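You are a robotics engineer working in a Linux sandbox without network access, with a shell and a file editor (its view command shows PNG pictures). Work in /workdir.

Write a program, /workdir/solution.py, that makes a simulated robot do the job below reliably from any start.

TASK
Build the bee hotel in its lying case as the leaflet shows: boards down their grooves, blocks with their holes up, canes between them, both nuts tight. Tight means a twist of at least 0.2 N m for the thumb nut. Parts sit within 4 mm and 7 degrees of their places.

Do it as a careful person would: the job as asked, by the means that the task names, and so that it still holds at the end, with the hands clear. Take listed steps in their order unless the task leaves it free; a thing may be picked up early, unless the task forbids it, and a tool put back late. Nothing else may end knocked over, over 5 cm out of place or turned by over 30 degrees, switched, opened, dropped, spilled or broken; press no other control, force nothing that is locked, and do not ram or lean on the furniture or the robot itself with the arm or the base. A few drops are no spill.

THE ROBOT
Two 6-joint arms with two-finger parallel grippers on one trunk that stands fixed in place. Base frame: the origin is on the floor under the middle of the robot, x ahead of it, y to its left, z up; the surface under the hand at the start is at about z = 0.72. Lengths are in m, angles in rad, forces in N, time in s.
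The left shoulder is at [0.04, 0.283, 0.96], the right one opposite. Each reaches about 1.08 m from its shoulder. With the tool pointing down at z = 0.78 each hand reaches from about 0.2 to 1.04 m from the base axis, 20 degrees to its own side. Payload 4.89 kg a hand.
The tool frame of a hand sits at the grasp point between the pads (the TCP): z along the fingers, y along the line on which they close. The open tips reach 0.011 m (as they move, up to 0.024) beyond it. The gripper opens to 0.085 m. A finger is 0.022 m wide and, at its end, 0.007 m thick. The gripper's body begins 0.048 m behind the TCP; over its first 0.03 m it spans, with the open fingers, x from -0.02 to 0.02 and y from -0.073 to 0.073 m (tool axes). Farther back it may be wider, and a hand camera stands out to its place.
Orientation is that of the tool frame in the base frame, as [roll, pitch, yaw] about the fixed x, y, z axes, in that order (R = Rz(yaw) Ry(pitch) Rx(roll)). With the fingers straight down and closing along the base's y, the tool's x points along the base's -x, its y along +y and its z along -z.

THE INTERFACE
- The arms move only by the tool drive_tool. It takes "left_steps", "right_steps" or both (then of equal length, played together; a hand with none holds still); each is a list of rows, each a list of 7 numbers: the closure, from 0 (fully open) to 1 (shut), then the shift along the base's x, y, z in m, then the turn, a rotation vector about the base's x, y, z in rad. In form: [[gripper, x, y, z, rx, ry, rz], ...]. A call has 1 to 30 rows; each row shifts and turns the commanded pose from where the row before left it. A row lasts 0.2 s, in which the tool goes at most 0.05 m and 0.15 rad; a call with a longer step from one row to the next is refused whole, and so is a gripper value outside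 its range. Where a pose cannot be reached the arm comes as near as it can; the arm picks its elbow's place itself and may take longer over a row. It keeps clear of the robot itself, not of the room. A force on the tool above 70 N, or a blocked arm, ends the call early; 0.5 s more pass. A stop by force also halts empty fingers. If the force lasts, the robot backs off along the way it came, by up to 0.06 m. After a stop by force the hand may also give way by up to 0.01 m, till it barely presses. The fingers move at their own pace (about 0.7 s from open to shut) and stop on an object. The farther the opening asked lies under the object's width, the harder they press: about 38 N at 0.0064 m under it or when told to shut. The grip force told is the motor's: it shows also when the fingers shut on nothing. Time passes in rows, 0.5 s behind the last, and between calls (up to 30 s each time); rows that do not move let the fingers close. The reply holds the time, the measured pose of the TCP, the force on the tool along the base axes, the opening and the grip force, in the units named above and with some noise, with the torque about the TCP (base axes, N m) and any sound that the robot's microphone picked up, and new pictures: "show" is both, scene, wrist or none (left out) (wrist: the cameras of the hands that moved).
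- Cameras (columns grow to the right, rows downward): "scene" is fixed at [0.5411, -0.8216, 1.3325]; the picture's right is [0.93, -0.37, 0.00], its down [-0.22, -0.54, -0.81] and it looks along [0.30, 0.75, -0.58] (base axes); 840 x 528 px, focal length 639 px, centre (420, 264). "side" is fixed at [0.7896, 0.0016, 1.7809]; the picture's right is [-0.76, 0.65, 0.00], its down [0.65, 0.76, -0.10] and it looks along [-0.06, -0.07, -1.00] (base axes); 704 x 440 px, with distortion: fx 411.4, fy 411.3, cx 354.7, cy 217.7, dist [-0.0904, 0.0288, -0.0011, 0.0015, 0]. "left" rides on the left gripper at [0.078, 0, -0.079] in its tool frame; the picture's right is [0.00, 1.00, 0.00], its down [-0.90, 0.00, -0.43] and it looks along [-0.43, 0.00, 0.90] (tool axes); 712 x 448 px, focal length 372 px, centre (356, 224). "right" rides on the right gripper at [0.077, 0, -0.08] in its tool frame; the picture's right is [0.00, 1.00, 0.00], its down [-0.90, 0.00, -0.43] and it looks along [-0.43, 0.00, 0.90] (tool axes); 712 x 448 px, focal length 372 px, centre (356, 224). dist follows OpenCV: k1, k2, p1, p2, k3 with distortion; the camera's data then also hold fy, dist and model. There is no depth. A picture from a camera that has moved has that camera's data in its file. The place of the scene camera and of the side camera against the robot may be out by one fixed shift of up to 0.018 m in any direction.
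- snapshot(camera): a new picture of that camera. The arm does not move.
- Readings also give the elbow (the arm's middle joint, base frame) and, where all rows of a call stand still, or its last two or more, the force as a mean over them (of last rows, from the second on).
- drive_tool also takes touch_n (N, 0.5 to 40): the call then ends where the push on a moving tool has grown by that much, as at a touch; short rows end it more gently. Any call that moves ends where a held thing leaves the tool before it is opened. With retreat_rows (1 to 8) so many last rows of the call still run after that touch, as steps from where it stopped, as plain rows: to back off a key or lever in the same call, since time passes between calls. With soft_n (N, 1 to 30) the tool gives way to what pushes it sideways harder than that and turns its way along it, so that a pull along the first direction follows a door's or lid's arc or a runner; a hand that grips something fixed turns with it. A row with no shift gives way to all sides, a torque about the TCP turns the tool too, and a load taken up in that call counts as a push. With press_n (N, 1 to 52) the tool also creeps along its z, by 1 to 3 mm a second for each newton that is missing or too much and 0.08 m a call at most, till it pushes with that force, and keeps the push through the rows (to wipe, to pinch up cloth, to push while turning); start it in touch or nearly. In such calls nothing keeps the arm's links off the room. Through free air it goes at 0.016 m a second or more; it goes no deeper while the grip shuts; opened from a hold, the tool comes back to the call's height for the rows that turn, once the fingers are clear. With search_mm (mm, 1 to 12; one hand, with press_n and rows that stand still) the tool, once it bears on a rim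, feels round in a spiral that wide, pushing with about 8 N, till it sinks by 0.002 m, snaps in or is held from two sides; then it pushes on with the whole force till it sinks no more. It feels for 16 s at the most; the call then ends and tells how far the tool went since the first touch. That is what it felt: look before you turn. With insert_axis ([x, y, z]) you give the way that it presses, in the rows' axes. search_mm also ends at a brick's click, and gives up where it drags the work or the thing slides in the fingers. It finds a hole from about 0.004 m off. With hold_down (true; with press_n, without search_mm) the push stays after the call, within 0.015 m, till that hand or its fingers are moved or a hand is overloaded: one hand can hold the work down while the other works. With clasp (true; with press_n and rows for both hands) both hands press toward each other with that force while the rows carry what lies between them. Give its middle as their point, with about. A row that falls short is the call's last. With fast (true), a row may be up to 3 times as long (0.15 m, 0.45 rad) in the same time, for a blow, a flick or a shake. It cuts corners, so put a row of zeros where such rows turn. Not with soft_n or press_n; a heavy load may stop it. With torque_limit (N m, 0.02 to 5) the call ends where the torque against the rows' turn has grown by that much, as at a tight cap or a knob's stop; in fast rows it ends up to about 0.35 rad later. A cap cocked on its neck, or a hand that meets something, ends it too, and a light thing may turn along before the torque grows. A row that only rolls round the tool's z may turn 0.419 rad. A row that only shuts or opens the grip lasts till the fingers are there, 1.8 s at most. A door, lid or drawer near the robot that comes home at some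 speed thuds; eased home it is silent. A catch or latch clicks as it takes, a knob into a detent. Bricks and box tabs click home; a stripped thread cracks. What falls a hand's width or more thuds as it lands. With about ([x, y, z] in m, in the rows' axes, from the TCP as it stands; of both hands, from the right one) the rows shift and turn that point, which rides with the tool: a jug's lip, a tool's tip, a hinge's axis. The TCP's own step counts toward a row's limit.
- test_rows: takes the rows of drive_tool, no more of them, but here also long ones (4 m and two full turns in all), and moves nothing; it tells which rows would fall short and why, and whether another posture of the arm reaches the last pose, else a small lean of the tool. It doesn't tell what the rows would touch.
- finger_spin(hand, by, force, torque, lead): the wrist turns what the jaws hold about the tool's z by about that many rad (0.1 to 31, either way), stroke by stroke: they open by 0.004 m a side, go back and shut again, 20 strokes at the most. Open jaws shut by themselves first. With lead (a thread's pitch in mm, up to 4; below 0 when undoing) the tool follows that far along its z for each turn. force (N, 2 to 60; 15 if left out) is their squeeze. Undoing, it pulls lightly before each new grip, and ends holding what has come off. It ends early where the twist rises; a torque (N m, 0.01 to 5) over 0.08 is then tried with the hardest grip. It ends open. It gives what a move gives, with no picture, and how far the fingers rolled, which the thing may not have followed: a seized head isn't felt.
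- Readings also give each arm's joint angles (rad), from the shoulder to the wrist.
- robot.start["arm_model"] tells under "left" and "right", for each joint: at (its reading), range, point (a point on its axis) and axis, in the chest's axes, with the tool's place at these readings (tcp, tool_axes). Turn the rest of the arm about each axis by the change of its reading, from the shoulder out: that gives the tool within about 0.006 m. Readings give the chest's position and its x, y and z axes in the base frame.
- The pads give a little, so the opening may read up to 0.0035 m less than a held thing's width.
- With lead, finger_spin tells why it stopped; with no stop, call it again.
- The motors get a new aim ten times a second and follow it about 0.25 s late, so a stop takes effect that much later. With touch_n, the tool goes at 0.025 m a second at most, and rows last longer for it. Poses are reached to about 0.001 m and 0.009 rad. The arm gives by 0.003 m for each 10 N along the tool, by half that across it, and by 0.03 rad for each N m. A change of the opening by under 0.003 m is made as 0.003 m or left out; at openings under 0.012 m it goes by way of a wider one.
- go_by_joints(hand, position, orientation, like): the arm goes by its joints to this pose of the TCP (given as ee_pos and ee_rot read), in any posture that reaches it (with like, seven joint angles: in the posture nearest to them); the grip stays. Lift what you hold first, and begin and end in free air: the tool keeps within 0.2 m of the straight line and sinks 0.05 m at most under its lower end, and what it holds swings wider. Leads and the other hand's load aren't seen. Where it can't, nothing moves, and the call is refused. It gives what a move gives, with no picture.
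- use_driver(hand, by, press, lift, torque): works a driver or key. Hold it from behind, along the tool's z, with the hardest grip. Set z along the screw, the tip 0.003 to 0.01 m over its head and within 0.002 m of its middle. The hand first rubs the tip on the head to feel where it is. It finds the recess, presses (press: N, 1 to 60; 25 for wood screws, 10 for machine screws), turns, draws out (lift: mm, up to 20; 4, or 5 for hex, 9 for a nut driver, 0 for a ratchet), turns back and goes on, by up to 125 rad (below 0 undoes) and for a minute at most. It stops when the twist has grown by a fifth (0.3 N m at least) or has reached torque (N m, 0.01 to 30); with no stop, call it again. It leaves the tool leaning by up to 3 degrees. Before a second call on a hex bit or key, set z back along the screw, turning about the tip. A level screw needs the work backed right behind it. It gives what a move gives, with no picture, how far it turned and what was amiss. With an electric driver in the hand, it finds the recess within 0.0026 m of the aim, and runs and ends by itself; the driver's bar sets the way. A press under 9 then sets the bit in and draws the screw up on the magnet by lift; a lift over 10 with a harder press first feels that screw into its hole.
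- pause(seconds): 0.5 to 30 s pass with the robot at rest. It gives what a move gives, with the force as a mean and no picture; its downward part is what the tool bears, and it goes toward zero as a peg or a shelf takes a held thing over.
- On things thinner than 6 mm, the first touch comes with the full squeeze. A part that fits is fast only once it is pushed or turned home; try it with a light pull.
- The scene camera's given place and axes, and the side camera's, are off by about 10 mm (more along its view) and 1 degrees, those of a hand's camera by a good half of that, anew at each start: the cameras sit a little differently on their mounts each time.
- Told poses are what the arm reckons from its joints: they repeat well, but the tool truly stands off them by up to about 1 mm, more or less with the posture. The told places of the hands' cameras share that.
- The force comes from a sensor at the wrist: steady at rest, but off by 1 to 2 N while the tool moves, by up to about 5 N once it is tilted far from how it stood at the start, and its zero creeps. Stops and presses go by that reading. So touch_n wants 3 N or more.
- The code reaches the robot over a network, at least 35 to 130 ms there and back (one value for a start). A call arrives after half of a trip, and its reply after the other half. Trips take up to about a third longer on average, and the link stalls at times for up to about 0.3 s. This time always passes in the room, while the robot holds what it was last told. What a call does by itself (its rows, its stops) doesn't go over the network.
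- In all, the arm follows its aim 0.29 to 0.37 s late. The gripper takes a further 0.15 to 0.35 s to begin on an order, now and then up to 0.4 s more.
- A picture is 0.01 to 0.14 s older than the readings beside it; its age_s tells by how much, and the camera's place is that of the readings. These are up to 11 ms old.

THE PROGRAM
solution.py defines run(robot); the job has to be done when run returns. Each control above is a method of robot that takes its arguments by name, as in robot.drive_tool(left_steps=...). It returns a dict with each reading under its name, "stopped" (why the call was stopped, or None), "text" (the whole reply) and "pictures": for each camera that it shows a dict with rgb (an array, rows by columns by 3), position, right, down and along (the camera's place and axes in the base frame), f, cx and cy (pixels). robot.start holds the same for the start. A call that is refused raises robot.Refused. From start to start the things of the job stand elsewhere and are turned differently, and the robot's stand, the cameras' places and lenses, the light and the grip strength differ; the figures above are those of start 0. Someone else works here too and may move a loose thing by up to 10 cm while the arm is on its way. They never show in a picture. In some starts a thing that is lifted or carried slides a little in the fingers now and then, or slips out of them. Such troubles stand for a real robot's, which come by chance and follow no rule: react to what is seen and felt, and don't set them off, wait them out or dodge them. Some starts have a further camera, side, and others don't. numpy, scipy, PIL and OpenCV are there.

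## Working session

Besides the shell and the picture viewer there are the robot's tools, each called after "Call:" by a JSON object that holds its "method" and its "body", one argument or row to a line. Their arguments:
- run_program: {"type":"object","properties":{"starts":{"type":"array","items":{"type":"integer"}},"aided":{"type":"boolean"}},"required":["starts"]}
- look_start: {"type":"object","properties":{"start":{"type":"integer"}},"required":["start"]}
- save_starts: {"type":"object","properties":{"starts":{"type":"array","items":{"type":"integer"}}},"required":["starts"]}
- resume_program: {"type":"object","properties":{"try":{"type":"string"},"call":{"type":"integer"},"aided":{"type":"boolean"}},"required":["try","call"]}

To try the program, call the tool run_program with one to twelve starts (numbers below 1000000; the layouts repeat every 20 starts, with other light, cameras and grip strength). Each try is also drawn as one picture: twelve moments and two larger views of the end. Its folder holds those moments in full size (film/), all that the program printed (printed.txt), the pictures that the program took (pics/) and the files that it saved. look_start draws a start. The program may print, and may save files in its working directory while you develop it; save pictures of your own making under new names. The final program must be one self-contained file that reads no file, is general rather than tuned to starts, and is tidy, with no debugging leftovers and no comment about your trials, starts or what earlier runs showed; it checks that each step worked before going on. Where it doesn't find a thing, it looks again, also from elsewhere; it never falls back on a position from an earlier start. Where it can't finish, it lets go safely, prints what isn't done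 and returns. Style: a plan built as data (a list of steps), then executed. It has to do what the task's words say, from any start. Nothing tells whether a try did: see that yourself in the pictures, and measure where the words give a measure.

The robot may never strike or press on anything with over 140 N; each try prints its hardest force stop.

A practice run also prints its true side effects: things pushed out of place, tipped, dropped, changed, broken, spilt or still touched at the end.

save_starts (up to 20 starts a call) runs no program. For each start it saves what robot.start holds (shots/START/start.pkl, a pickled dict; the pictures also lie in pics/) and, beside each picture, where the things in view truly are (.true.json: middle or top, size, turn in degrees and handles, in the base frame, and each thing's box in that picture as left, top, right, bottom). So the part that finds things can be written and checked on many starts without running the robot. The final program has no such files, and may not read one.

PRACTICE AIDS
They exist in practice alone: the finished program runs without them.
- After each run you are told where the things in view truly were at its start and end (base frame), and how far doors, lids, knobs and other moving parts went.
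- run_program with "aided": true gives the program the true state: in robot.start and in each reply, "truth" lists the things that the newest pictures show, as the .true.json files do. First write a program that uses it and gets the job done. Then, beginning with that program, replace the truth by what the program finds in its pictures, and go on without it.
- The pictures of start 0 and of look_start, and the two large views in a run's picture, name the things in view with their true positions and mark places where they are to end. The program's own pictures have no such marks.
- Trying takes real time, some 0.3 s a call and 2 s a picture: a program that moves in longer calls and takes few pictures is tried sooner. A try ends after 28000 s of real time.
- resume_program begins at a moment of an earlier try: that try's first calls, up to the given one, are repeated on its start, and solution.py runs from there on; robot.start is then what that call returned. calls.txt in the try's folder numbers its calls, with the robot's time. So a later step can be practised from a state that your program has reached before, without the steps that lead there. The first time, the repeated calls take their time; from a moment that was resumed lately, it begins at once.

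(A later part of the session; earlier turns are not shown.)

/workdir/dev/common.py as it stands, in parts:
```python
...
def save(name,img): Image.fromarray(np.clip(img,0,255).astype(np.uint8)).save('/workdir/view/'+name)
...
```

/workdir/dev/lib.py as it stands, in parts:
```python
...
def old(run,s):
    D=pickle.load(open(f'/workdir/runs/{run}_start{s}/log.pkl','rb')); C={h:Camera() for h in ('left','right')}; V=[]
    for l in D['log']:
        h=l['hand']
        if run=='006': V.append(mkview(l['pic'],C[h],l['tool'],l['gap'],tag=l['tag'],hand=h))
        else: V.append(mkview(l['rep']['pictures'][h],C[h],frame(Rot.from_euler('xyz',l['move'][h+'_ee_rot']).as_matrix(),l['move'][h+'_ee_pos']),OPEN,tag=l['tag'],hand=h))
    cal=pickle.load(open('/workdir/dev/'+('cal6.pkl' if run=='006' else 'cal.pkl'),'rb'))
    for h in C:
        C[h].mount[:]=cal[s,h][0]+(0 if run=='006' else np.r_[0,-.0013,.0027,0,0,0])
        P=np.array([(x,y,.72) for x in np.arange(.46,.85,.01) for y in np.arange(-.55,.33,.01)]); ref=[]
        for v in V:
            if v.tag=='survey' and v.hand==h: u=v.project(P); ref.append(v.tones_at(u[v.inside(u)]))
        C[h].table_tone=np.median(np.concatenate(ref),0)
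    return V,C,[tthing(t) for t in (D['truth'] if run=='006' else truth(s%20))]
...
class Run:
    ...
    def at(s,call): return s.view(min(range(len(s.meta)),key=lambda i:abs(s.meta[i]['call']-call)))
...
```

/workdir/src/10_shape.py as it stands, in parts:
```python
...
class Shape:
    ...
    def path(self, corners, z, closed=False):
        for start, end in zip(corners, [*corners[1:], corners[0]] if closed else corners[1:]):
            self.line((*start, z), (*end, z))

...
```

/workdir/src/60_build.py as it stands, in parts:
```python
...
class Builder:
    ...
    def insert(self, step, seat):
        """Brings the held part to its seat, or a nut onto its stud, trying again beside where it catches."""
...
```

Call:
{"method": "run_program", "body": {
  "starts": [200,201,202,203,204,205,206,207,208,209,210,211]
}}

```text
start 200: the program ran to its end; ended at 1088 s after 603 calls; force stops 0; side effects: none; picture: runs/015_start200/film.png
truly, at the start (base frame, m): hotel case middle [0.808, -0.098, 0.754], turned -97.0 degrees; grooved shelf middle [0.958, 0.175, 0.75], turned -90.0 degrees; divider middle [0.91, 0.234, 0.75], turned -90.0 degrees; divider middle [0.91, 0.114, 0.75], turned -90.0 degrees; timber block middle [0.846, -0.306, 0.752], turned -108.0 degrees; timber block middle [0.846, -0.407, 0.752], turned -52.0 degrees; clay block middle [0.936, -0.307, 0.752], turned -76.0 degrees; clay block middle [1.021, -0.389, 0.752], turned -101.0 degrees; bamboo cane middle [0.643, 0.004, 0.753], turned -87.0 degrees; bamboo cane middle [0.766, 0.063, 0.753], turned -82.0 degrees; bamboo cane middle [0.852, 0.072, 0.753], turned 174.0 degrees; bamboo cane middle [0.81, 0.066, 0.753], turned -89.0 degrees; bamboo cane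 middle [0.72, 0.149, 0.753], turned -77.0 degrees; bamboo cane middle [0.747, 0.216, 0.753], turned -101.0 degrees; yellow gable middle [0.644, -0.324, 0.733], turned 11.0 degrees; thumb nut middle [0.829, 0.3, 0.732], turned -75.0 degrees
truly, at the end (base frame, m): hotel case middle [0.808, -0.098, 0.754], turned -97.0 degrees; grooved shelf middle [0.804, -0.097, 0.753], turned -97.0 degrees; divider middle [0.762, -0.062, 0.753], turned -7.0 degrees; divider middle [0.754, -0.122, 0.753], turned 173.0 degrees; timber block middle [0.746, -0.03, 0.76], turned -97.0 degrees; timber block middle [0.771, -0.153, 0.76], turned -97.0 degrees; clay block middle [0.732, -0.149, 0.76], turned -97.0 degrees; clay block middle [0.785, -0.035, 0.76], turned -97.0 degrees; bamboo cane middle [0.756, -0.104, 0.761], turned -81.0 degrees; bamboo cane middle [0.759, -0.079, 0.761], turned -76.0 degrees; bamboo cane middle [0.73, -0.102, 0.761], turned 113.0 degrees; bamboo cane middle [0.784, -0.107, 0.761], turned -54.0 degrees; bamboo cane middle [0.786, -0.082, 0.761], turned -128.0 degrees; bamboo cane middle [0.734, -0.076, 0.761], turned -171.0 degrees; yellow gable middle [0.85, -0.103, 0.783], turned -97.0 degrees; thumb nut middle [0.587, -0.03, 0.732], turned -106.0 degrees
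left nut: the left nut is not in its place
left nut: the left nut does not go in
left nut: the left nut does not go in
left nut: the left nut does not go in
left nut: the nut slipped from the fingers
troubles [413, 482, 534, 588, 603] built 14

start 201: the program ran to its end; ended at 915 s after 505 calls; force stops 0; side effects: bh leaflet is still touched; picture: runs/015_start201/film.png
truly, at the start (base frame, m): hotel case middle [0.849, -0.111, 0.754], turned -93.0 degrees; grooved shelf middle [1.008, 0.155, 0.75], turned -86.0 degrees; divider middle [0.956, 0.211, 0.75], turned -86.0 degrees; divider middle [0.964, 0.092, 0.75], turned -86.0 degrees; timber block middle [0.839, -0.304, 0.752], turned 57.0 degrees; timber block middle [0.851, -0.401, 0.752], turned -123.0 degrees; clay block middle [0.932, -0.31, 0.752], turned 4.0 degrees; clay block middle [0.931, -0.423, 0.752], turned -105.0 degrees; bamboo cane middle [0.697, 0.034, 0.753], turned -123.0 degrees; bamboo cane middle [0.785, 0.07, 0.753], turned -97.0 degrees; bamboo cane middle [0.622, 0.03, 0.753], turned -74.0 degrees; bamboo cane middle [0.872, 0.17, 0.753], turned 16.0 degrees; bamboo cane middle [0.77, 0.143, 0.753], turned -73.0 degrees; bamboo cane middle [0.69, 0.159, 0.753], turned -110.0 degrees; yellow gable middle [0.639, -0.413, 0.733], turned 122.0 degrees; thumb nut middle [0.949, 0.31, 0.732], turned -91.0 degrees
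truly, at the end (base frame, m): hotel case middle [0.849, -0.11, 0.754], turned -93.0 degrees; grooved shelf middle [0.845, -0.11, 0.753], turned -93.0 degrees; divider middle [0.801, -0.077, 0.753], turned -3.0 degrees; divider middle [0.798, -0.137, 0.753], turned -3.0 degrees; timber block middle [0.783, -0.047, 0.76], turned 87.0 degrees; timber block middle [0.816, -0.168, 0.76], turned -93.0 degrees; clay block middle [0.823, -0.049, 0.76], turned 87.0 degrees; clay block middle [0.776, -0.166, 0.76], turned -93.0 degrees; bamboo cane middle [0.825, -0.122, 0.761], turned -83.0 degrees; bamboo cane middle [0.826, -0.096, 0.761], turned -51.0 degrees; bamboo cane middle [0.797, -0.12, 0.761], turned -93.0 degrees; bamboo cane middle [0.774, -0.093, 0.761], turned -61.0 degrees; bamboo cane middle [0.8, -0.095, 0.761], turned -67.0 degrees; bamboo cane middle [0.772, -0.118, 0.761], turned -170.0 degrees; yellow gable middle [0.892, -0.112, 0.783], turned -93.0 degrees; thumb nut middle [0.852, 0.354, 0.731], turned -106.0 degrees
left divider: the left hand did not get there (None)
left nut: the left nut is not in its place
left nut: the nut is not between the fingers
left nut: the nut is not where it was
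left nut: the nut is not where it was
left nut: the nut is not where it was
troubles [101, 419, 444, 467, 486, 505] built 14

start 202: the program ran to its end; ended at 1135 s after 633 calls; force stops 0; side effects: bh nut0 is still touched; picture: runs/015_start202/film.png
truly, at the start (base frame, m): hotel case middle [0.792, -0.129, 0.754], turned -94.0 degrees; grooved shelf middle [0.925, 0.186, 0.75], turned -96.0 degrees; divider middle [0.884, 0.251, 0.75], turned -96.0 degrees; divider middle [0.871, 0.132, 0.75], turned -96.0 degrees; timber block middle [0.813, -0.313, 0.752], turned -72.0 degrees; timber block middle [0.749, -0.382, 0.752], turned -97.0 degrees; clay block middle [0.877, -0.298, 0.752], turned -94.0 degrees; clay block middle [0.894, -0.407, 0.752], turned -107.0 degrees; bamboo cane middle [0.642, 0.025, 0.753], turned -57.0 degrees; bamboo cane middle [0.71, 0.084, 0.753], turned -119.0 degrees; bamboo cane middle [0.809, 0.115, 0.753], turned -170.0 degrees; bamboo cane middle [0.83, 0.03, 0.753], turned -124.0 degrees; bamboo cane middle [0.585, 0.122, 0.753], turned -102.0 degrees; bamboo cane middle [0.646, 0.107, 0.753], turned -90.0 degrees; yellow gable middle [0.511, -0.278, 0.733], turned 62.0 degrees; thumb nut middle [0.76, 0.264, 0.732], turned -72.0 degrees
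truly, at the end (base frame, m): hotel case middle [0.791, -0.129, 0.754], turned -94.0 degrees; grooved shelf middle [0.787, -0.129, 0.753], turned -94.0 degrees; divider middle [0.744, -0.095, 0.753], turned 176.0 degrees; divider middle [0.739, -0.155, 0.753], turned 176.0 degrees; timber block middle [0.726, -0.064, 0.76], turned -94.0 degrees; timber block middle [0.757, -0.186, 0.76], turned -94.0 degrees; clay block middle [0.765, -0.067, 0.76], turned -94.0 degrees; clay block middle [0.718, -0.183, 0.76], turned -94.0 degrees; bamboo cane middle [0.741, -0.139, 0.761], turned -64.0 degrees; bamboo cane middle [0.767, -0.139, 0.761], turned -76.0 degrees; bamboo cane middle [0.769, -0.114, 0.761], turned 143.0 degrees; bamboo cane middle [0.743, -0.113, 0.761], turned -149.0 degrees; bamboo cane middle [0.716, -0.111, 0.761], turned -162.0 degrees; bamboo cane middle [0.714, -0.136, 0.761], turned -158.0 degrees; yellow gable middle [0.834, -0.131, 0.783], turned -94.0 degrees; thumb nut middle [0.81, -0.089, 0.814], turned -124.0 degrees
left nut: the left nut is not in its place
left nut: the left nut does not go in
left nut: the left nut does not go in
left nut: the left nut does not go in
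left nut: the left nut does not go in
troubles [387, 458, 516, 576, 633] built 14

start 203: the program ran to its end; ended at 1214 s after 505 calls; force stops 0; side effects: none; picture: runs/015_start203/film.png
truly, at the start (base frame, m): hotel case middle [0.688, -0.105, 0.754], turned -88.0 degrees; grooved shelf middle [0.815, 0.148, 0.75], turned -90.0 degrees; divider middle [0.768, 0.208, 0.75], turned -90.0 degrees; divider middle [0.767, 0.088, 0.75], turned -90.0 degrees; timber block middle [0.769, -0.274, 0.752], turned -37.0 degrees; timber block middle [0.828, -0.393, 0.752], turned -134.0 degrees; clay block middle [0.844, -0.224, 0.752], turned -102.0 degrees; clay block middle [0.848, -0.303, 0.752], turned 103.0 degrees; bamboo cane middle [0.634, 0.077, 0.753], turned -63.0 degrees; bamboo cane middle [0.722, 0.087, 0.753], turned -96.0 degrees; bamboo cane middle [0.582, 0.118, 0.753], turned -78.0 degrees; bamboo cane middle [0.706, 0.133, 0.753], turned -76.0 degrees; bamboo cane middle [0.671, 0.242, 0.753], turned -105.0 degrees; bamboo cane middle [0.717, 0.178, 0.753], turned -86.0 degrees; yellow gable middle [0.606, -0.328, 0.733], turned -81.0 degrees; thumb nut middle [0.815, 0.322, 0.732], turned -109.0 degrees
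truly, at the end (base frame, m): hotel case middle [0.685, -0.105, 0.754], turned -89.0 degrees; grooved shelf middle [0.681, -0.105, 0.753], turned -89.0 degrees; divider middle [0.634, -0.076, 0.753], turned -179.0 degrees; divider middle [0.636, -0.136, 0.753], turned -179.0 degrees; timber block middle [0.614, -0.047, 0.76], turned -88.0 degrees; timber block middle [0.656, -0.165, 0.76], turned -89.0 degrees; clay block middle [0.653, -0.045, 0.76], turned -88.0 degrees; clay block middle [0.616, -0.166, 0.76], turned 91.0 degrees; bamboo cane middle [0.635, -0.119, 0.761], turned -86.0 degrees; bamboo cane middle [0.637, -0.093, 0.761], turned -121.0 degrees; bamboo cane middle [0.662, -0.118, 0.761], turned -130.0 degrees; bamboo cane middle [0.609, -0.12, 0.761], turned -120.0 degrees; bamboo cane middle [0.61, -0.095, 0.761], turned 180.0 degrees; bamboo cane middle [0.662, -0.092, 0.761], turned 170.0 degrees; yellow gable middle [0.728, -0.104, 0.783], turned -89.0 degrees; thumb nut middle [0.706, -0.146, 0.79], turned 163.0 degrees
left divider: the case is not to be seen
left nut: the nut is not between the fingers
right nut: the right nut is not in its place
right nut: the nut is not where it was
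right nut: the nut is not where it was
right nut: the right nut is out of reach
right nut: the right nut is out of reach
troubles [84, 409, 477, 484, 488, 505, 505] built 15

start 204: the program ran to its end; ended at 632 s after 397 calls; force stops 0; side effects: bh divider0 is still touched; picture: runs/015_start204/film.png
truly, at the start (base frame, m): hotel case middle [0.722, -0.184, 0.754], turned -86.0 degrees; grooved shelf middle [0.925, 0.081, 0.75], turned -74.0 degrees; divider middle [0.862, 0.125, 0.75], turned -74.0 degrees; divider middle [0.896, 0.01, 0.75], turned -74.0 degrees; timber block middle [0.928, -0.235, 0.752], turned -48.0 degrees; timber block middle [0.794, -0.49, 0.752], turned -90.0 degrees; clay block middle [0.923, -0.337, 0.752], turned -102.0 degrees; clay block middle [0.899, -0.481, 0.752], turned 116.0 degrees; bamboo cane middle [0.689, -0.002, 0.753], turned -106.0 degrees; bamboo cane middle [0.767, -0.003, 0.753], turned 48.0 degrees; bamboo cane middle [0.695, 0.095, 0.753], turned -115.0 degrees; bamboo cane middle [0.759, 0.092, 0.753], turned -142.0 degrees; bamboo cane middle [0.606, 0.087, 0.753], turned -126.0 degrees; bamboo cane middle [0.646, 0.154, 0.753], turned -72.0 degrees; yellow gable middle [0.653, -0.572, 0.733], turned -159.0 degrees; thumb nut middle [0.768, 0.238, 0.732], turned 81.0 degrees
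truly, at the end (base frame, m): hotel case middle [0.734, -0.191, 0.754], turned -87.0 degrees; grooved shelf middle [0.731, -0.192, 0.753], turned -87.0 degrees; divider middle [0.687, -0.165, 0.803], turned 3.0 degrees; divider middle [0.894, 0.009, 0.75], turned -74.0 degrees; timber block middle [0.928, -0.235, 0.752], turned -48.0 degrees; timber block middle [0.794, -0.49, 0.752], turned -90.0 degrees; clay block middle [0.923, -0.337, 0.752], turned -102.0 degrees; clay block middle [0.899, -0.481, 0.752], turned 116.0 degrees; bamboo cane middle [0.689, -0.002, 0.753], turned -106.0 degrees; bamboo cane middle [0.767, -0.003, 0.753], turned 48.0 degrees; bamboo cane middle [0.695, 0.095, 0.753], turned -115.0 degrees; bamboo cane middle [0.759, 0.092, 0.753], turned -142.0 degrees; bamboo cane middle [0.606, 0.087, 0.753], turned -126.0 degrees; bamboo cane middle [0.646, 0.154, 0.753], turned -72.0 degrees; yellow gable middle [0.653, -0.572, 0.733], turned -159.0 degrees; thumb nut middle [0.768, 0.238, 0.732], turned 81.0 degrees
left divider: the left divider does not go in
left divider: the left divider does not go in
left divider: the left divider does not go in
left divider: the left divider does not go in
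left divider: the left divider does not go in
troubles [143, 211, 276, 336, 397] built 1

start 205: the program ran to its end; ended at 930 s after 509 calls; force stops 0; side effects: none; picture: runs/015_start205/film.png
truly, at the start (base frame, m): hotel case middle [0.759, -0.067, 0.754], turned -80.0 degrees; grooved shelf middle [0.896, 0.205, 0.75], turned -86.0 degrees; divider middle [0.844, 0.261, 0.75], turned -86.0 degrees; divider middle [0.853, 0.141, 0.75], turned -86.0 degrees; timber block middle [0.778, -0.252, 0.752], turned -60.0 degrees; timber block middle [0.792, -0.347, 0.752], turned -72.0 degrees; clay block middle [0.902, -0.246, 0.752], turned -109.0 degrees; clay block middle [0.884, -0.337, 0.752], turned -122.0 degrees; bamboo cane middle [0.585, 0.029, 0.753], turned -103.0 degrees; bamboo cane middle [0.686, 0.131, 0.753], turned -92.0 degrees; bamboo cane middle [0.587, 0.144, 0.753], turned -81.0 degrees; bamboo cane middle [0.785, 0.166, 0.753], turned -107.0 degrees; bamboo cane middle [0.691, 0.213, 0.753], turned 9.0 degrees; bamboo cane middle [0.763, 0.279, 0.753], turned -79.0 degrees; yellow gable middle [0.639, -0.318, 0.733], turned -8.0 degrees; thumb nut middle [0.696, 0.336, 0.732], turned -102.0 degrees
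truly, at the end (base frame, m): hotel case middle [0.758, -0.066, 0.754], turned -80.0 degrees; grooved shelf middle [0.755, -0.067, 0.753], turned -80.0 degrees; divider middle [0.704, -0.045, 0.753], turned 10.0 degrees; divider middle [0.714, -0.105, 0.753], turned 9.0 degrees; timber block middle [0.681, -0.019, 0.76], turned -80.0 degrees; timber block middle [0.739, -0.13, 0.76], turned -80.0 degrees; clay block middle [0.719, -0.013, 0.76], turned -80.0 degrees; clay block middle [0.7, -0.136, 0.76], turned -80.0 degrees; bamboo cane middle [0.712, -0.088, 0.761], turned -112.0 degrees; bamboo cane middle [0.71, -0.062, 0.761], turned -70.0 degrees; bamboo cane middle [0.738, -0.083, 0.761], turned -132.0 degrees; bamboo cane middle [0.686, -0.092, 0.761], turned -159.0 degrees; bamboo cane middle [0.734, -0.057, 0.761], turned -41.0 degrees; bamboo cane middle [0.681, -0.067, 0.761], turned -151.0 degrees; yellow gable middle [0.801, -0.06, 0.783], turned -81.0 degrees; thumb nut middle [0.772, -0.021, 0.795], turned -125.0 degrees
gable: the gable is not between the fingers
left nut: the left nut does not get tight
right nut: the right nut is not in its place
right nut: the nut is not where it was
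right nut: the nut is not where it was
right nut: the nut is not where it was
right nut: the nut is not where it was
troubles [360, 417, 439, 445, 452, 488, 509] built 15

start 206: the program ran to its end; ended at 1021 s after 614 calls; force stops 0; side effects: bh nut1 is still touched; picture: runs/015_start206/film.png
truly, at the start (base frame, m): hotel case middle [0.805, -0.048, 0.754], turned -96.0 degrees; grooved shelf middle [0.888, 0.223, 0.75], turned -95.0 degrees; divider middle [0.846, 0.287, 0.75], turned -95.0 degrees; divider middle [0.835, 0.168, 0.75], turned -95.0 degrees; timber block middle [0.766, -0.253, 0.752], turned -60.0 degrees; timber block middle [0.822, -0.366, 0.752], turned -94.0 degrees; clay block middle [0.917, -0.219, 0.752], turned -87.0 degrees; clay block middle [0.891, -0.329, 0.752], turned -107.0 degrees; bamboo cane middle [0.609, 0.013, 0.753], turned -54.0 degrees; bamboo cane middle [0.668, 0.126, 0.753], turned -76.0 degrees; bamboo cane middle [0.777, 0.138, 0.753], turned 136.0 degrees; bamboo cane middle [0.648, 0.223, 0.753], turned 153.0 degrees; bamboo cane middle [0.598, 0.251, 0.753], turned -102.0 degrees; bamboo cane middle [0.701, 0.238, 0.753], turned -85.0 degrees; yellow gable middle [0.632, -0.276, 0.733], turned 46.0 degrees; thumb nut middle [0.762, 0.315, 0.732], turned -9.0 degrees
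truly, at the end (base frame, m): hotel case middle [0.805, -0.051, 0.754], turned -95.0 degrees; grooved shelf middle [0.801, -0.051, 0.753], turned -95.0 degrees; divider middle [0.759, -0.016, 0.753], turned 174.0 degrees; divider middle [0.754, -0.076, 0.753], turned 174.0 degrees; timber block middle [0.742, 0.016, 0.76], turned -96.0 degrees; timber block middle [0.77, -0.107, 0.76], turned -95.0 degrees; clay block middle [0.781, 0.012, 0.76], turned -96.0 degrees; clay block middle [0.731, -0.103, 0.76], turned -96.0 degrees; bamboo cane middle [0.755, -0.058, 0.761], turned -53.0 degrees; bamboo cane middle [0.758, -0.033, 0.761], turned -61.0 degrees; bamboo cane middle [0.781, -0.061, 0.761], turned 74.0 degrees; bamboo cane middle [0.729, -0.056, 0.761], turned 87.0 degrees; bamboo cane middle [0.733, -0.032, 0.761], turned -172.0 degrees; bamboo cane middle [0.784, -0.035, 0.761], turned -147.0 degrees; yellow gable middle [0.848, -0.055, 0.783], turned -96.0 degrees; thumb nut middle [0.83, -0.011, 0.795], turned -36.0 degrees
left nut: the left nut is not in its place
left nut: the left nut does not go in
left nut: the left nut does not go in
left nut: the left nut does not go in
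left nut: the left nut does not go in
troubles [410, 463, 516, 565, 614] built 14

start 207: the program ran to its end; ended at 1192 s after 652 calls; force stops 0; side effects: bh nut0 is still touched; picture: runs/015_start207/film.png
truly, at the start (base frame, m): hotel case middle [0.809, -0.126, 0.754], turned -84.0 degrees; grooved shelf middle [0.948, 0.179, 0.75], turned -91.0 degrees; divider middle [0.901, 0.24, 0.75], turned -91.0 degrees; divider middle [0.898, 0.12, 0.75], turned -91.0 degrees; timber block middle [0.753, -0.325, 0.752], turned -94.0 degrees; timber block middle [0.866, -0.371, 0.752], turned -101.0 degrees; clay block middle [0.952, -0.303, 0.752], turned -110.0 degrees; clay block middle [0.959, -0.432, 0.752], turned -73.0 degrees; bamboo cane middle [0.653, 0.012, 0.753], turned -91.0 degrees; bamboo cane middle [0.843, 0.072, 0.753], turned -68.0 degrees; bamboo cane middle [0.725, 0.159, 0.753], turned -98.0 degrees; bamboo cane middle [0.761, 0.083, 0.753], turned -87.0 degrees; bamboo cane middle [0.672, 0.08, 0.753], turned -110.0 degrees; bamboo cane middle [0.744, 0.222, 0.753], turned 75.0 degrees; yellow gable middle [0.589, -0.318, 0.733], turned -179.0 degrees; thumb nut middle [0.735, 0.273, 0.732], turned 130.0 degrees
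truly, at the end (base frame, m): hotel case middle [0.809, -0.126, 0.754], turned -84.0 degrees; grooved shelf middle [0.805, -0.127, 0.753], turned -84.0 degrees; divider middle [0.756, -0.102, 0.753], turned 6.0 degrees; divider middle [0.763, -0.162, 0.753], turned -174.0 degrees; timber block middle [0.785, -0.189, 0.76], turned -84.0 degrees; timber block middle [0.733, -0.074, 0.76], turned -83.0 degrees; clay block middle [0.746, -0.193, 0.76], turned -84.0 degrees; clay block middle [0.773, -0.071, 0.76], turned -84.0 degrees; bamboo cane middle [0.761, -0.144, 0.761], turned -119.0 degrees; bamboo cane middle [0.757, -0.119, 0.761], turned -51.0 degrees; bamboo cane middle [0.784, -0.116, 0.761], turned -134.0 degrees; bamboo cane middle [0.735, -0.147, 0.761], turned -142.0 degrees; bamboo cane middle [0.787, -0.141, 0.761], turned -65.0 degrees; bamboo cane middle [0.732, -0.123, 0.761], turned 15.0 degrees; yellow gable middle [0.852, -0.122, 0.783], turned -84.0 degrees; thumb nut middle [0.822, -0.083, 0.814], turned 97.0 degrees
lower timber block: the timber block is not between the fingers
left nut: the left nut is not in its place
left nut: the left nut does not go in
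left nut: the left nut does not go in
left nut: the left nut does not go in
left nut: the left nut does not go in
troubles [124, 422, 500, 550, 601, 652] built 14

start 208: the program ran to its end; ended at 1097 s after 612 calls; force stops 0; side effects: bh leaflet is still touched; picture: runs/015_start208/film.png
truly, at the start (base frame, m): hotel case middle [0.769, -0.076, 0.754], turned -83.0 degrees; grooved shelf middle [0.863, 0.187, 0.75], turned -89.0 degrees; divider middle [0.814, 0.247, 0.75], turned -89.0 degrees; divider middle [0.816, 0.127, 0.75], turned -89.0 degrees; timber block middle [0.824, -0.249, 0.752], turned -90.0 degrees; timber block middle [0.856, -0.344, 0.752], turned 165.0 degrees; clay block middle [0.958, -0.235, 0.752], turned -89.0 degrees; clay block middle [0.951, -0.323, 0.752], turned -66.0 degrees; bamboo cane middle [0.609, 0.078, 0.753], turned -28.0 degrees; bamboo cane middle [0.679, 0.105, 0.753], turned 20.0 degrees; bamboo cane middle [0.749, 0.141, 0.753], turned -120.0 degrees; bamboo cane middle [0.676, 0.16, 0.753], turned 15.0 degrees; bamboo cane middle [0.611, 0.237, 0.753], turned -125.0 degrees; bamboo cane middle [0.761, 0.219, 0.753], turned -55.0 degrees; yellow gable middle [0.722, -0.317, 0.733], turned -100.0 degrees; thumb nut middle [0.688, 0.297, 0.732], turned -136.0 degrees
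truly, at the end (base frame, m): hotel case middle [0.77, -0.076, 0.754], turned -83.0 degrees; grooved shelf middle [0.766, -0.076, 0.753], turned -83.0 degrees; divider middle [0.716, -0.053, 0.753], turned 8.0 degrees; divider middle [0.725, -0.112, 0.753], turned 7.0 degrees; timber block middle [0.693, -0.025, 0.76], turned -83.0 degrees; timber block middle [0.747, -0.139, 0.76], turned 97.0 degrees; clay block middle [0.732, -0.021, 0.76], turned -83.0 degrees; clay block middle [0.708, -0.144, 0.76], turned -83.0 degrees; bamboo cane middle [0.721, -0.069, 0.761], turned -59.0 degrees; bamboo cane middle [0.749, -0.092, 0.761], turned -28.0 degrees; bamboo cane middle [0.696, -0.098, 0.761], turned -177.0 degrees; bamboo cane middle [0.746, -0.065, 0.761], turned -3.0 degrees; bamboo cane middle [0.721, -0.095, 0.761], turned -140.0 degrees; bamboo cane middle [0.693, -0.073, 0.761], turned -110.0 degrees; yellow gable middle [0.812, -0.07, 0.783], turned -83.0 degrees; thumb nut middle [0.785, -0.032, 0.795], turned -163.0 degrees
left nut: the left nut is not in its place
left nut: the left nut does not go in
left nut: the left nut is not in its place
left nut: the nut is not where it was
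left nut: the nut is not where it was
troubles [461, 524, 567, 591, 612] built 14

start 209: the program ran to its end; ended at 979 s after 594 calls; force stops 0; side effects: bh nut1 is still touched; picture: runs/015_start209/film.png
truly, at the start (base frame, m): hotel case middle [0.754, -0.165, 0.754], turned -100.0 degrees; grooved shelf middle [0.913, 0.1, 0.75], turned -101.0 degrees; divider middle [0.877, 0.168, 0.75], turned -101.0 degrees; divider middle [0.854, 0.05, 0.75], turned -101.0 degrees; timber block middle [0.766, -0.352, 0.752], turned -63.0 degrees; timber block middle [0.799, -0.46, 0.752], turned -95.0 degrees; clay block middle [0.914, -0.31, 0.752], turned -79.0 degrees; clay block middle [0.918, -0.428, 0.752], turned -107.0 degrees; bamboo cane middle [0.598, -0.011, 0.753], turned 135.0 degrees; bamboo cane middle [0.736, 0.012, 0.753], turned -83.0 degrees; bamboo cane middle [0.656, 0.059, 0.753], turned -87.0 degrees; bamboo cane middle [0.707, 0.058, 0.753], turned -111.0 degrees; bamboo cane middle [0.657, 0.016, 0.753], turned -91.0 degrees; bamboo cane middle [0.762, 0.074, 0.753], turned 87.0 degrees; yellow gable middle [0.69, -0.49, 0.733], turned -107.0 degrees; thumb nut middle [0.695, 0.248, 0.732], turned -59.0 degrees
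truly, at the end (base frame, m): hotel case middle [0.755, -0.165, 0.754], turned -100.0 degrees; grooved shelf middle [0.751, -0.164, 0.753], turned -100.0 degrees; divider middle [0.711, -0.126, 0.753], turned 170.0 degrees; divider middle [0.701, -0.185, 0.753], turned -10.0 degrees; timber block middle [0.697, -0.094, 0.76], turned -100.0 degrees; timber block middle [0.715, -0.218, 0.76], turned -100.0 degrees; clay block middle [0.737, -0.101, 0.76], turned -100.0 degrees; clay block middle [0.676, -0.211, 0.76], turned -100.0 degrees; bamboo cane middle [0.705, -0.168, 0.761], turned 105.0 degrees; bamboo cane middle [0.711, -0.144, 0.761], turned -111.0 degrees; bamboo cane middle [0.678, -0.164, 0.761], turned -117.0 degrees; bamboo cane middle [0.735, -0.148, 0.761], turned -165.0 degrees; bamboo cane middle [0.73, -0.173, 0.761], turned -57.0 degrees; bamboo cane middle [0.683, -0.139, 0.761], turned 108.0 degrees; yellow gable middle [0.798, -0.172, 0.783], turned -100.0 degrees; thumb nut middle [0.783, -0.127, 0.795], turned -76.0 degrees
left nut: the left nut is not in its place
left nut: the left nut does not go in
left nut: the left nut does not go in
left nut: the left nut does not go in
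left nut: the left nut does not go in
troubles [396, 443, 495, 545, 594] built 14

start 210: the program ran to its end; ended at 1044 s after 434 calls; force stops 0; side effects: none; picture: runs/015_start210/film.png
truly, at the start (base frame, m): hotel case middle [0.718, -0.067, 0.754], turned -87.0 degrees; grooved shelf middle [0.897, 0.203, 0.75], turned -91.0 degrees; divider middle [0.85, 0.264, 0.75], turned -91.0 degrees; divider middle [0.848, 0.144, 0.75], turned -91.0 degrees; timber block middle [0.815, -0.256, 0.752], turned -73.0 degrees; timber block middle [0.817, -0.334, 0.752], turned -84.0 degrees; clay block middle [0.888, -0.255, 0.752], turned -91.0 degrees; clay block middle [0.875, -0.366, 0.752], turned -94.0 degrees; bamboo cane middle [0.687, 0.093, 0.753], turned -4.0 degrees; bamboo cane middle [0.878, 0.042, 0.753], turned -81.0 degrees; bamboo cane middle [0.633, 0.167, 0.753], turned -114.0 degrees; bamboo cane middle [0.768, 0.124, 0.753], turned -90.0 degrees; bamboo cane middle [0.725, 0.236, 0.753], turned -99.0 degrees; bamboo cane middle [0.781, 0.254, 0.753], turned -59.0 degrees; yellow gable middle [0.653, -0.318, 0.733], turned 29.0 degrees; thumb nut middle [0.853, 0.38, 0.732], turned 51.0 degrees
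truly, at the end (base frame, m): hotel case middle [0.718, -0.066, 0.754], turned -87.0 degrees; grooved shelf middle [0.714, -0.067, 0.753], turned -87.0 degrees; divider middle [0.666, -0.039, 0.753], turned 3.0 degrees; divider middle [0.669, -0.099, 0.753], turned 3.0 degrees; timber block middle [0.645, -0.011, 0.76], turned -87.0 degrees; timber block middle [0.691, -0.127, 0.76], turned -87.0 degrees; clay block middle [0.684, -0.009, 0.76], turned -87.0 degrees; clay block middle [0.651, -0.13, 0.76], turned -87.0 degrees; bamboo cane middle [0.667, -0.056, 0.761], turned -32.0 degrees; bamboo cane middle [0.669, -0.081, 0.761], turned -94.0 degrees; bamboo cane middle [0.642, -0.083, 0.761], turned -170.0 degrees; bamboo cane middle [0.695, -0.081, 0.761], turned -145.0 degrees; bamboo cane middle [0.694, -0.055, 0.761], turned -151.0 degrees; bamboo cane middle [0.641, -0.058, 0.761], turned -129.0 degrees; yellow gable middle [0.76, -0.064, 0.783], turned -87.0 degrees; thumb nut middle [0.736, -0.023, 0.792], turned 168.0 degrees
left nut: the left nut is not in its place
left nut: the left nut does not get tight
right nut: the right nut is out of reach
right nut: the right nut is out of reach
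right nut: the right nut is out of reach
right nut: the right nut is out of reach
right nut: the right nut is out of reach
troubles [376, 432, 434, 434, 434, 434, 434] built 15

start 211: the program ran to its end; ended at 590 s after 340 calls; force stops 0; side effects: none; picture: runs/015_start211/film.png
truly, at the start (base frame, m): hotel case middle [0.782, -0.06, 0.754], turned -102.0 degrees; grooved shelf middle [0.92, 0.203, 0.75], turned -89.0 degrees; divider middle [0.871, 0.262, 0.75], turned -89.0 degrees; divider middle [0.873, 0.142, 0.75], turned -89.0 degrees; timber block middle [0.782, -0.252, 0.752], turned -87.0 degrees; timber block middle [0.808, -0.323, 0.752], turned -78.0 degrees; clay block middle [0.909, -0.239, 0.752], turned -92.0 degrees; clay block middle [0.872, -0.313, 0.752], turned -98.0 degrees; bamboo cane middle [0.622, 0.035, 0.753], turned -92.0 degrees; bamboo cane middle [0.75, 0.12, 0.753], turned -107.0 degrees; bamboo cane middle [0.669, 0.158, 0.753], turned -82.0 degrees; bamboo cane middle [0.826, 0.149, 0.753], turned -64.0 degrees; bamboo cane middle [0.768, 0.2, 0.753], turned -108.0 degrees; bamboo cane middle [0.822, 0.207, 0.753], turned -109.0 degrees; yellow gable middle [0.575, -0.224, 0.733], turned -113.0 degrees; thumb nut middle [0.741, 0.324, 0.732], turned -60.0 degrees
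truly, at the end (base frame, m): hotel case middle [0.782, -0.06, 0.754], turned -102.0 degrees; grooved shelf middle [0.778, -0.059, 0.753], turned -102.0 degrees; divider middle [0.739, -0.02, 0.753], turned -12.0 degrees; divider middle [0.727, -0.08, 0.753], turned -12.0 degrees; timber block middle [0.726, 0.012, 0.76], turned -102.0 degrees; timber block middle [0.741, -0.113, 0.76], turned -101.0 degrees; clay block middle [0.764, 0.004, 0.76], turned -101.0 degrees; clay block middle [0.702, -0.105, 0.76], turned -102.0 degrees; bamboo cane middle [0.622, 0.035, 0.753], turned -92.0 degrees; bamboo cane middle [0.713, 0.094, 0.733], turned -54.0 degrees; bamboo cane middle [0.705, -0.057, 0.761], turned -152.0 degrees; bamboo cane middle [0.757, -0.068, 0.761], turned -143.0 degrees; bamboo cane middle [0.762, -0.043, 0.761], turned -173.0 degrees; bamboo cane middle [0.71, -0.033, 0.761], turned 168.0 degrees; yellow gable middle [0.575, -0.224, 0.733], turned -113.0 degrees; thumb nut middle [0.741, 0.324, 0.732], turned -60.0 degrees
fifth cane: the cane slipped from the fingers
fifth cane: no cane is to be seen
troubles [299, 340] built 11
```

```bash
cd /workdir; for s in 200 201 202 203 205 206 207 208 209 210; do echo "== $s"; grep -E "finger_spin|height_of (left|right) nut" runs/015_start$s/log.txt | sed -E "s/\{'hand': '(.)[a-z]+', 'by': ([0-9]+\.[0-9])[0-9]*.*\}/\1 \2/; s/ cpu.*//; s/  +/ /g; s/the twist at the wrist rose to the //" | cut -c1-210 | head -8; done
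```

```text
== 200
[ 406 695.6] finger_spin r 6.2 (833.9 -59.6 824.0) F (0.1 -0.1 0.9) M (0.03 0.01 -0.02) g 0.0384 j6 -0.124 | fingers rolled: 6.283 / strokes: 4
[ 407 695.6] height_of left nut 5.8 [np.float64(0.18), np.float64(0.23), np.float64(0.41), np.float64(0.26), np.float64(0.12), np.float64(0.08), np.float64(0.03), np.float64(0.01), np.float64(0.0), np.float64(0
[ 409 762.8] finger_spin r 18.8 (832.7 -59.2 821.7) F (0.2 0.5 1.1) M (-0.05 0.01 -0.03) g 0.0384 j6 2.665 | fingers rolled: 18.5 / strokes: 7
[ 410 762.8] height_of left nut 2.5 [np.float64(0.47), np.float64(0.86), np.float64(0.48), np.float64(0.38), np.float64(0.4), np.float64(0.16), np.float64(0.04), np.float64(0.04), np.float64(0.05), np.float64(0
[ 412 833.3] finger_spin r 18.8 (832.9 -59.1 818.8) F (0.2 -0.2 0.5) M (0.07 0.01 -0.02) g 0.0384 j6 0.117 | fingers rolled: 12.968 / strokes: 7 / stopped: torque asked for
[ 413 833.3] height_of left nut None [np.float64(0.08), np.float64(0.05), np.float64(0.03), np.float64(0.04), np.float64(0.02), np.float64(0.01), np.float64(0.01), np.float64(0.01), np.float64(0.01), np.float64
== 201
[ 418 745.9] finger_spin r 6.2 (871.3 -69.4 822.4) F (-0.4 0.1 0.1) M (-0.04 -0.05 0.00) g 0.0384 j6 0.056 | fingers rolled: 6.283 / strokes: 4
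[ 419 745.9] height_of left nut None [np.float64(0.09), np.float64(0.09), np.float64(0.17), np.float64(0.1), np.float64(0.05), np.float64(0.03), np.float64(0.02), np.float64(0.0), np.float64(0.0), np.float64(0.
== 202
[ 380 662.2] finger_spin r 6.2 (814.4 -88.7 822.6) F (-0.3 0.9 -0.1) M (-0.12 -0.04 0.01) g 0.0384 j6 0.065 | fingers rolled: 6.283 / strokes: 4
[ 381 662.2] height_of left nut 5.6 [np.float64(0.15), np.float64(0.17), np.float64(0.31), np.float64(0.14), np.float64(0.12), np.float64(0.06), np.float64(0.02), np.float64(0.01), np.float64(0.01), np.float64(
[ 383 729.3] finger_spin r 18.8 (814.6 -87.9 821.7) F (-0.8 -0.1 0.4) M (0.03 -0.11 0.01) g 0.0384 j6 2.691 | fingers rolled: 18.326 / strokes: 7
[ 384 729.3] height_of left nut 2.5 [np.float64(0.52), np.float64(0.72), np.float64(0.52), np.float64(0.38), np.float64(0.41), np.float64(0.2), np.float64(0.05), np.float64(0.07), np.float64(0.05), np.float64(0
[ 386 807.4] finger_spin r 18.8 (814.4 -88.0 818.5) F (-0.3 0.2 0.5) M (-0.01 -0.03 0.02) g 0.038 j6 0.456 | fingers rolled: 12.968 / strokes: 8 / stopped: torque asked for
[ 387 807.4] height_of left nut None [np.float64(0.04), np.float64(0.02), np.float64(0.04), np.float64(0.07), np.float64(0.09), np.float64(0.04), np.float64(0.02), np.float64(0.01), np.float64(0.02), np.float64
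== 203
[ 429 767.3] finger_spin r 6.2 (704.1 -60.9 822.6) F (0.6 0.3 -0.9) M (-0.03 0.07 0.01) g 0.0388 j6 0.016 | fingers rolled: 6.283 / strokes: 4
[ 430 767.3] height_of left nut 5.6 [np.float64(0.32), np.float64(0.36), np.float64(0.72), np.float64(0.35), np.float64(0.23), np.float64(0.09), np.float64(0.03), np.float64(0.01), np.float64(0.01), np.float64(
[ 432 837.7] finger_spin r 18.8 (704.0 -61.4 820.8) F (0.7 0.3 0.6) M (-0.03 0.10 0.01) g 0.0388 j6 2.632 | fingers rolled: 18.326 / strokes: 7
[ 433 837.7] height_of left nut 2.5 [np.float64(0.53), np.float64(0.87), np.float64(0.52), np.float64(0.39), np.float64(0.27), np.float64(0.1), np.float64(0.04), np.float64(0.06), np.float64(0.11), np.float64(0
[ 435 913.2] finger_spin r 18.8 (704.8 -62.4 819.2) F (0.4 0.7 -0.1) M (-0.10 0.04 0.02) g 0.0384 j6 -0.578 | fingers rolled: 13.404 / strokes: 7 / stopped: torque asked for
[ 436 913.2] height_of left nut 0.5 [np.float64(0.87), np.float64(0.47), np.float64(0.33), np.float64(0.37), np.float64(0.22), np.float64(0.07), np.float64(0.01), np.float64(0.03), np.float64(0.04), np.float64(
[ 470 1005.8] finger_spin r 6.2 (707.0 -146.6 822.6) F (0.9 0.4 0.1) M (-0.04 0.11 0.01) g 0.0388 j6 -0.082 | fingers rolled: 6.283 / strokes: 4
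[ 471 1005.8] height_of right nut 5.7 [np.float64(0.07), np.float64(0.11), np.float64(0.2), np.float64(0.13), np.float64(0.12), np.float64(0.12), np.float64(0.04), np.float64(0.0), np.float64(0.01), np.float64(
== 205
[ 403 694.4] finger_spin l 6.2 (772.2 -21.9 823.2) F (-0.7 -0.3 0.5) M (0.01 -0.11 0.02) g 0.0384 j6 0.042 | fingers rolled: 6.283 / strokes: 4
[ 404 694.4] height_of left nut 18.0 [np.float64(0.01), np.float64(0.01), np.float64(0.03), np.float64(0.05), np.float64(0.14), np.float64(0.21), np.float64(0.16), np.float64(0.1), np.float64(0.04), np.float64(
[ 406 701.4] finger_spin l 18.8 (770.5 -20.8 835.2) F (-0.3 -0.6 0.8) M (0.09 -0.04 0.00) g 0.0 j6 0.042 | fingers rolled: 0.0 / strokes: 0 / stopped: the jaws are shut, and hold nothing
[ 407 701.4] height_of left nut 5.6 [np.float64(0.0), np.float64(0.51), np.float64(0.71), np.float64(0.31), np.float64(0.29), np.float64(0.22), 0.0, 0.0, 0.0, np.float64(0.0)] (-0.0 -0.0 5.6)(-0 0 -0)
[ 409 706.8] finger_spin l 18.8 (769.8 -21.1 829.9) F (-0.2 -0.5 0.8) M (0.05 -0.03 0.03) g 0.0 j6 0.042 | fingers rolled: 0.0 / strokes: 0 / stopped: the jaws are shut, and hold nothing
[ 410 706.8] height_of left nut 5.4 [np.float64(0.33), np.float64(0.44), np.float64(0.44), np.float64(0.21), np.float64(0.07), 0.0, 0.0, 0.0, 0.0, np.float64(0.0)] (-0.0 -0.0 5.4)(0 0 -0)
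[ 412 711.6] finger_spin l 18.8 (769.5 -20.9 829.9) F (-0.4 -0.3 1.3) M (0.03 -0.04 0.02) g 0.0 j6 0.042 | fingers rolled: 0.0 / strokes: 0 / stopped: the jaws are shut, and hold nothing
[ 413 711.6] height_of left nut 5.6 [np.float64(0.17), np.float64(0.29), np.float64(0.4), np.float64(0.19), np.float64(0.06), 0.0, 0.0, 0.0, 0.0, np.float64(0.0)] (-0.0 -0.0 5.6)(-0 0 0)
== 206
[ 409 724.0] finger_spin l 6.2 (829.3 -11.3 823.1) F (-0.7 -0.3 1.0) M (0.08 -0.10 -0.01) g 0.038 j6 -0.005 | fingers rolled: 6.283 / strokes: 4
[ 410 724.0] height_of left nut None [np.float64(0.02), np.float64(0.03), np.float64(0.04), np.float64(0.04), np.float64(0.07), np.float64(0.08), np.float64(0.03), np.float64(0.01), np.float64(0.0), np.float64(
== 207
[ 415 727.1] finger_spin r 6.2 (824.2 -82.9 822.1) F (0.3 -0.2 0.1) M (0.04 0.06 -0.01) g 0.0384 j6 -0.12 | fingers rolled: 6.283 / strokes: 4
[ 416 727.1] height_of left nut 5.4 [np.float64(0.35), np.float64(0.41), np.float64(0.73), np.float64(0.31), np.float64(0.17), np.float64(0.08), np.float64(0.02), np.float64(0.01), np.float64(0.01), np.float64(
[ 418 797.0] finger_spin r 18.8 (824.9 -82.4 821.4) F (0.0 -0.4 0.2) M (0.07 -0.01 0.00) g 0.0379 j6 2.683 | fingers rolled: 18.5 / strokes: 7
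[ 419 797.0] height_of left nut 2.4 [np.float64(0.51), np.float64(0.85), np.float64(0.53), np.float64(0.39), np.float64(0.37), np.float64(0.13), np.float64(0.04), np.float64(0.1), np.float64(0.1), np.float64(0.
[ 421 870.8] finger_spin r 18.8 (824.9 -82.6 818.4) F (-0.2 0.0 -0.2) M (0.01 -0.01 0.00) g 0.0384 j6 0.265 | fingers rolled: 12.933 / strokes: 7 / stopped: torque asked for
[ 422 870.8] height_of left nut None [np.float64(0.08), np.float64(0.06), np.float64(0.03), np.float64(0.05), np.float64(0.04), np.float64(0.01), np.float64(0.01), np.float64(0.01), np.float64(0.02), np.float64
== 208
[ 457 802.3] finger_spin l 6.2 (784.2 -32.2 822.7) F (0.3 0.2 0.1) M (-0.01 0.05 -0.01) g 0.038 j6 0.003 | fingers rolled: 6.283 / strokes: 4
[ 458 802.3] height_of left nut 18.6 [np.float64(0.02), np.float64(0.02), np.float64(0.05), np.float64(0.08), np.float64(0.15), np.float64(0.21), np.float64(0.15), np.float64(0.09), np.float64(0.0), np.float64(
[ 460 809.6] finger_spin l 18.8 (783.7 -31.9 836.2) F (0.4 0.1 0.1) M (-0.01 0.06 -0.03) g 0.0 j6 0.003 | fingers rolled: 0.0 / strokes: 0 / stopped: the jaws are shut, and hold nothing
[ 461 809.6] height_of left nut None [np.float64(0.0), np.float64(0.0), np.float64(0.0), np.float64(0.0), np.float64(0.0), np.float64(0.0), np.float64(0.0), np.float64(0.0), np.float64(0.0), np.float64(0.0)] (-
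[ 566 1003.4] finger_spin l 6.2 (785.0 -31.6 834.0) F (0.2 0.4 0.4) M (-0.06 0.04 -0.01) g 0.038 j6 0.002 | fingers rolled: 6.283 / strokes: 4
[ 567 1003.4] height_of left nut None [np.float64(0.07), np.float64(0.1), np.float64(0.17), np.float64(0.13), np.float64(0.16), np.float64(0.13), np.float64(0.01), np.float64(0.02), np.float64(0.08), np.float64
== 209
[ 395 706.2] finger_spin l 6.2 (781.8 -127.3 822.5) F (0.2 -0.1 0.1) M (0.02 0.02 -0.01) g 0.0385 j6 0.066 | fingers rolled: 6.283 / strokes: 4
[ 396 706.2] height_of left nut None [np.float64(0.01), np.float64(0.02), np.float64(0.03), np.float64(0.03), np.float64(0.08), np.float64(0.1), np.float64(0.08), np.float64(0.05), np.float64(0.02), np.float64(
== 210
[ 375 660.5] finger_spin l 6.2 (735.4 -23.4 822.8) F (0.1 1.1 0.0) M (-0.13 0.01 -0.01) g 0.0381 j6 -0.054 | fingers rolled: 6.283 / strokes: 4
[ 376 660.5] height_of left nut None [np.float64(0.04), np.float64(0.05), np.float64(0.08), np.float64(0.05), np.float64(0.12), np.float64(0.17), np.float64(0.18), np.float64(0.13), np.float64(0.07), np.float64
[ 418 763.9] finger_spin r 6.2 (738.4 -24.6 834.3) F (-0.1 0.2 0.3) M (-0.04 -0.02 0.00) g 0.0377 j6 0.044 | fingers rolled: 6.283 / strokes: 4
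[ 419 763.9] height_of left nut 18.5 [np.float64(0.05), np.float64(0.16), np.float64(0.27), np.float64(0.22), np.float64(0.16), np.float64(0.29), np.float64(0.26), np.float64(0.22), np.float64(0.06), np.float64
[ 421 832.7] finger_spin r 18.8 (735.8 -24.8 837.0) F (-0.3 0.2 0.5) M (-0.04 -0.03 0.00) g 0.0377 j6 2.67 | fingers rolled: 18.326 / strokes: 7
[ 422 832.7] height_of left nut 32.4 [np.float64(0.06), np.float64(0.12), np.float64(0.24), np.float64(0.38), np.float64(0.51), np.float64(0.39), np.float64(0.42), np.float64(0.54), np.float64(0.5), np.float64(
[ 424 900.6] finger_spin r 18.8 (736.7 -23.1 851.9) F (0.5 -0.1 -0.4) M (-0.01 0.06 0.00) g 0.0381 j6 2.676 | fingers rolled: 15.708 / strokes: 6
[ 425 900.6] height_of left nut 5.2 [np.float64(0.16), np.float64(0.33), np.float64(0.54), np.float64(0.48), np.float64(0.53), np.float64(0.47), np.float64(0.47), np.float64(0.45), np.float64(0.37), np.float64(
```

```bash
cd /workdir && cat > dev/crop.py <<'E'
# crop.py RUN:START:CALL ... -> view/a.png, centre crops
import sys; sys.path.insert(0,'/workdir/dev')
from lib import *
full='-f' in sys.argv; A=[a for a in sys.argv[1:] if a[0]!='-']; ims=[]
for a in A:
    r,s,c=a.split(':'); v=Run(f'{r}_start{s}').at(int(c)); im=v.rgb.copy() if full else v.rgb[130:430,196:516].copy()
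    cv2.putText(im,f'{s}:{v.m["call"]}',(4,14),0,.5,(255,255,255),1); ims.append(im)
n=2 if full else 4
while len(ims)%n: ims.append(0*ims[0])
Image.fromarray(np.vstack([np.hstack(ims[i:i+n]) for i in range(0,len(ims),n)])).save('/workdir/view/a.png')
E
python dev/crop.py 015:200:407 015:200:410 015:200:413 015:201:419 015:205:404 015:206:410 015:209:396 015:210:376 015:203:409 015:203:477 015:201:444 015:201:467
```

```text
(no output)
```

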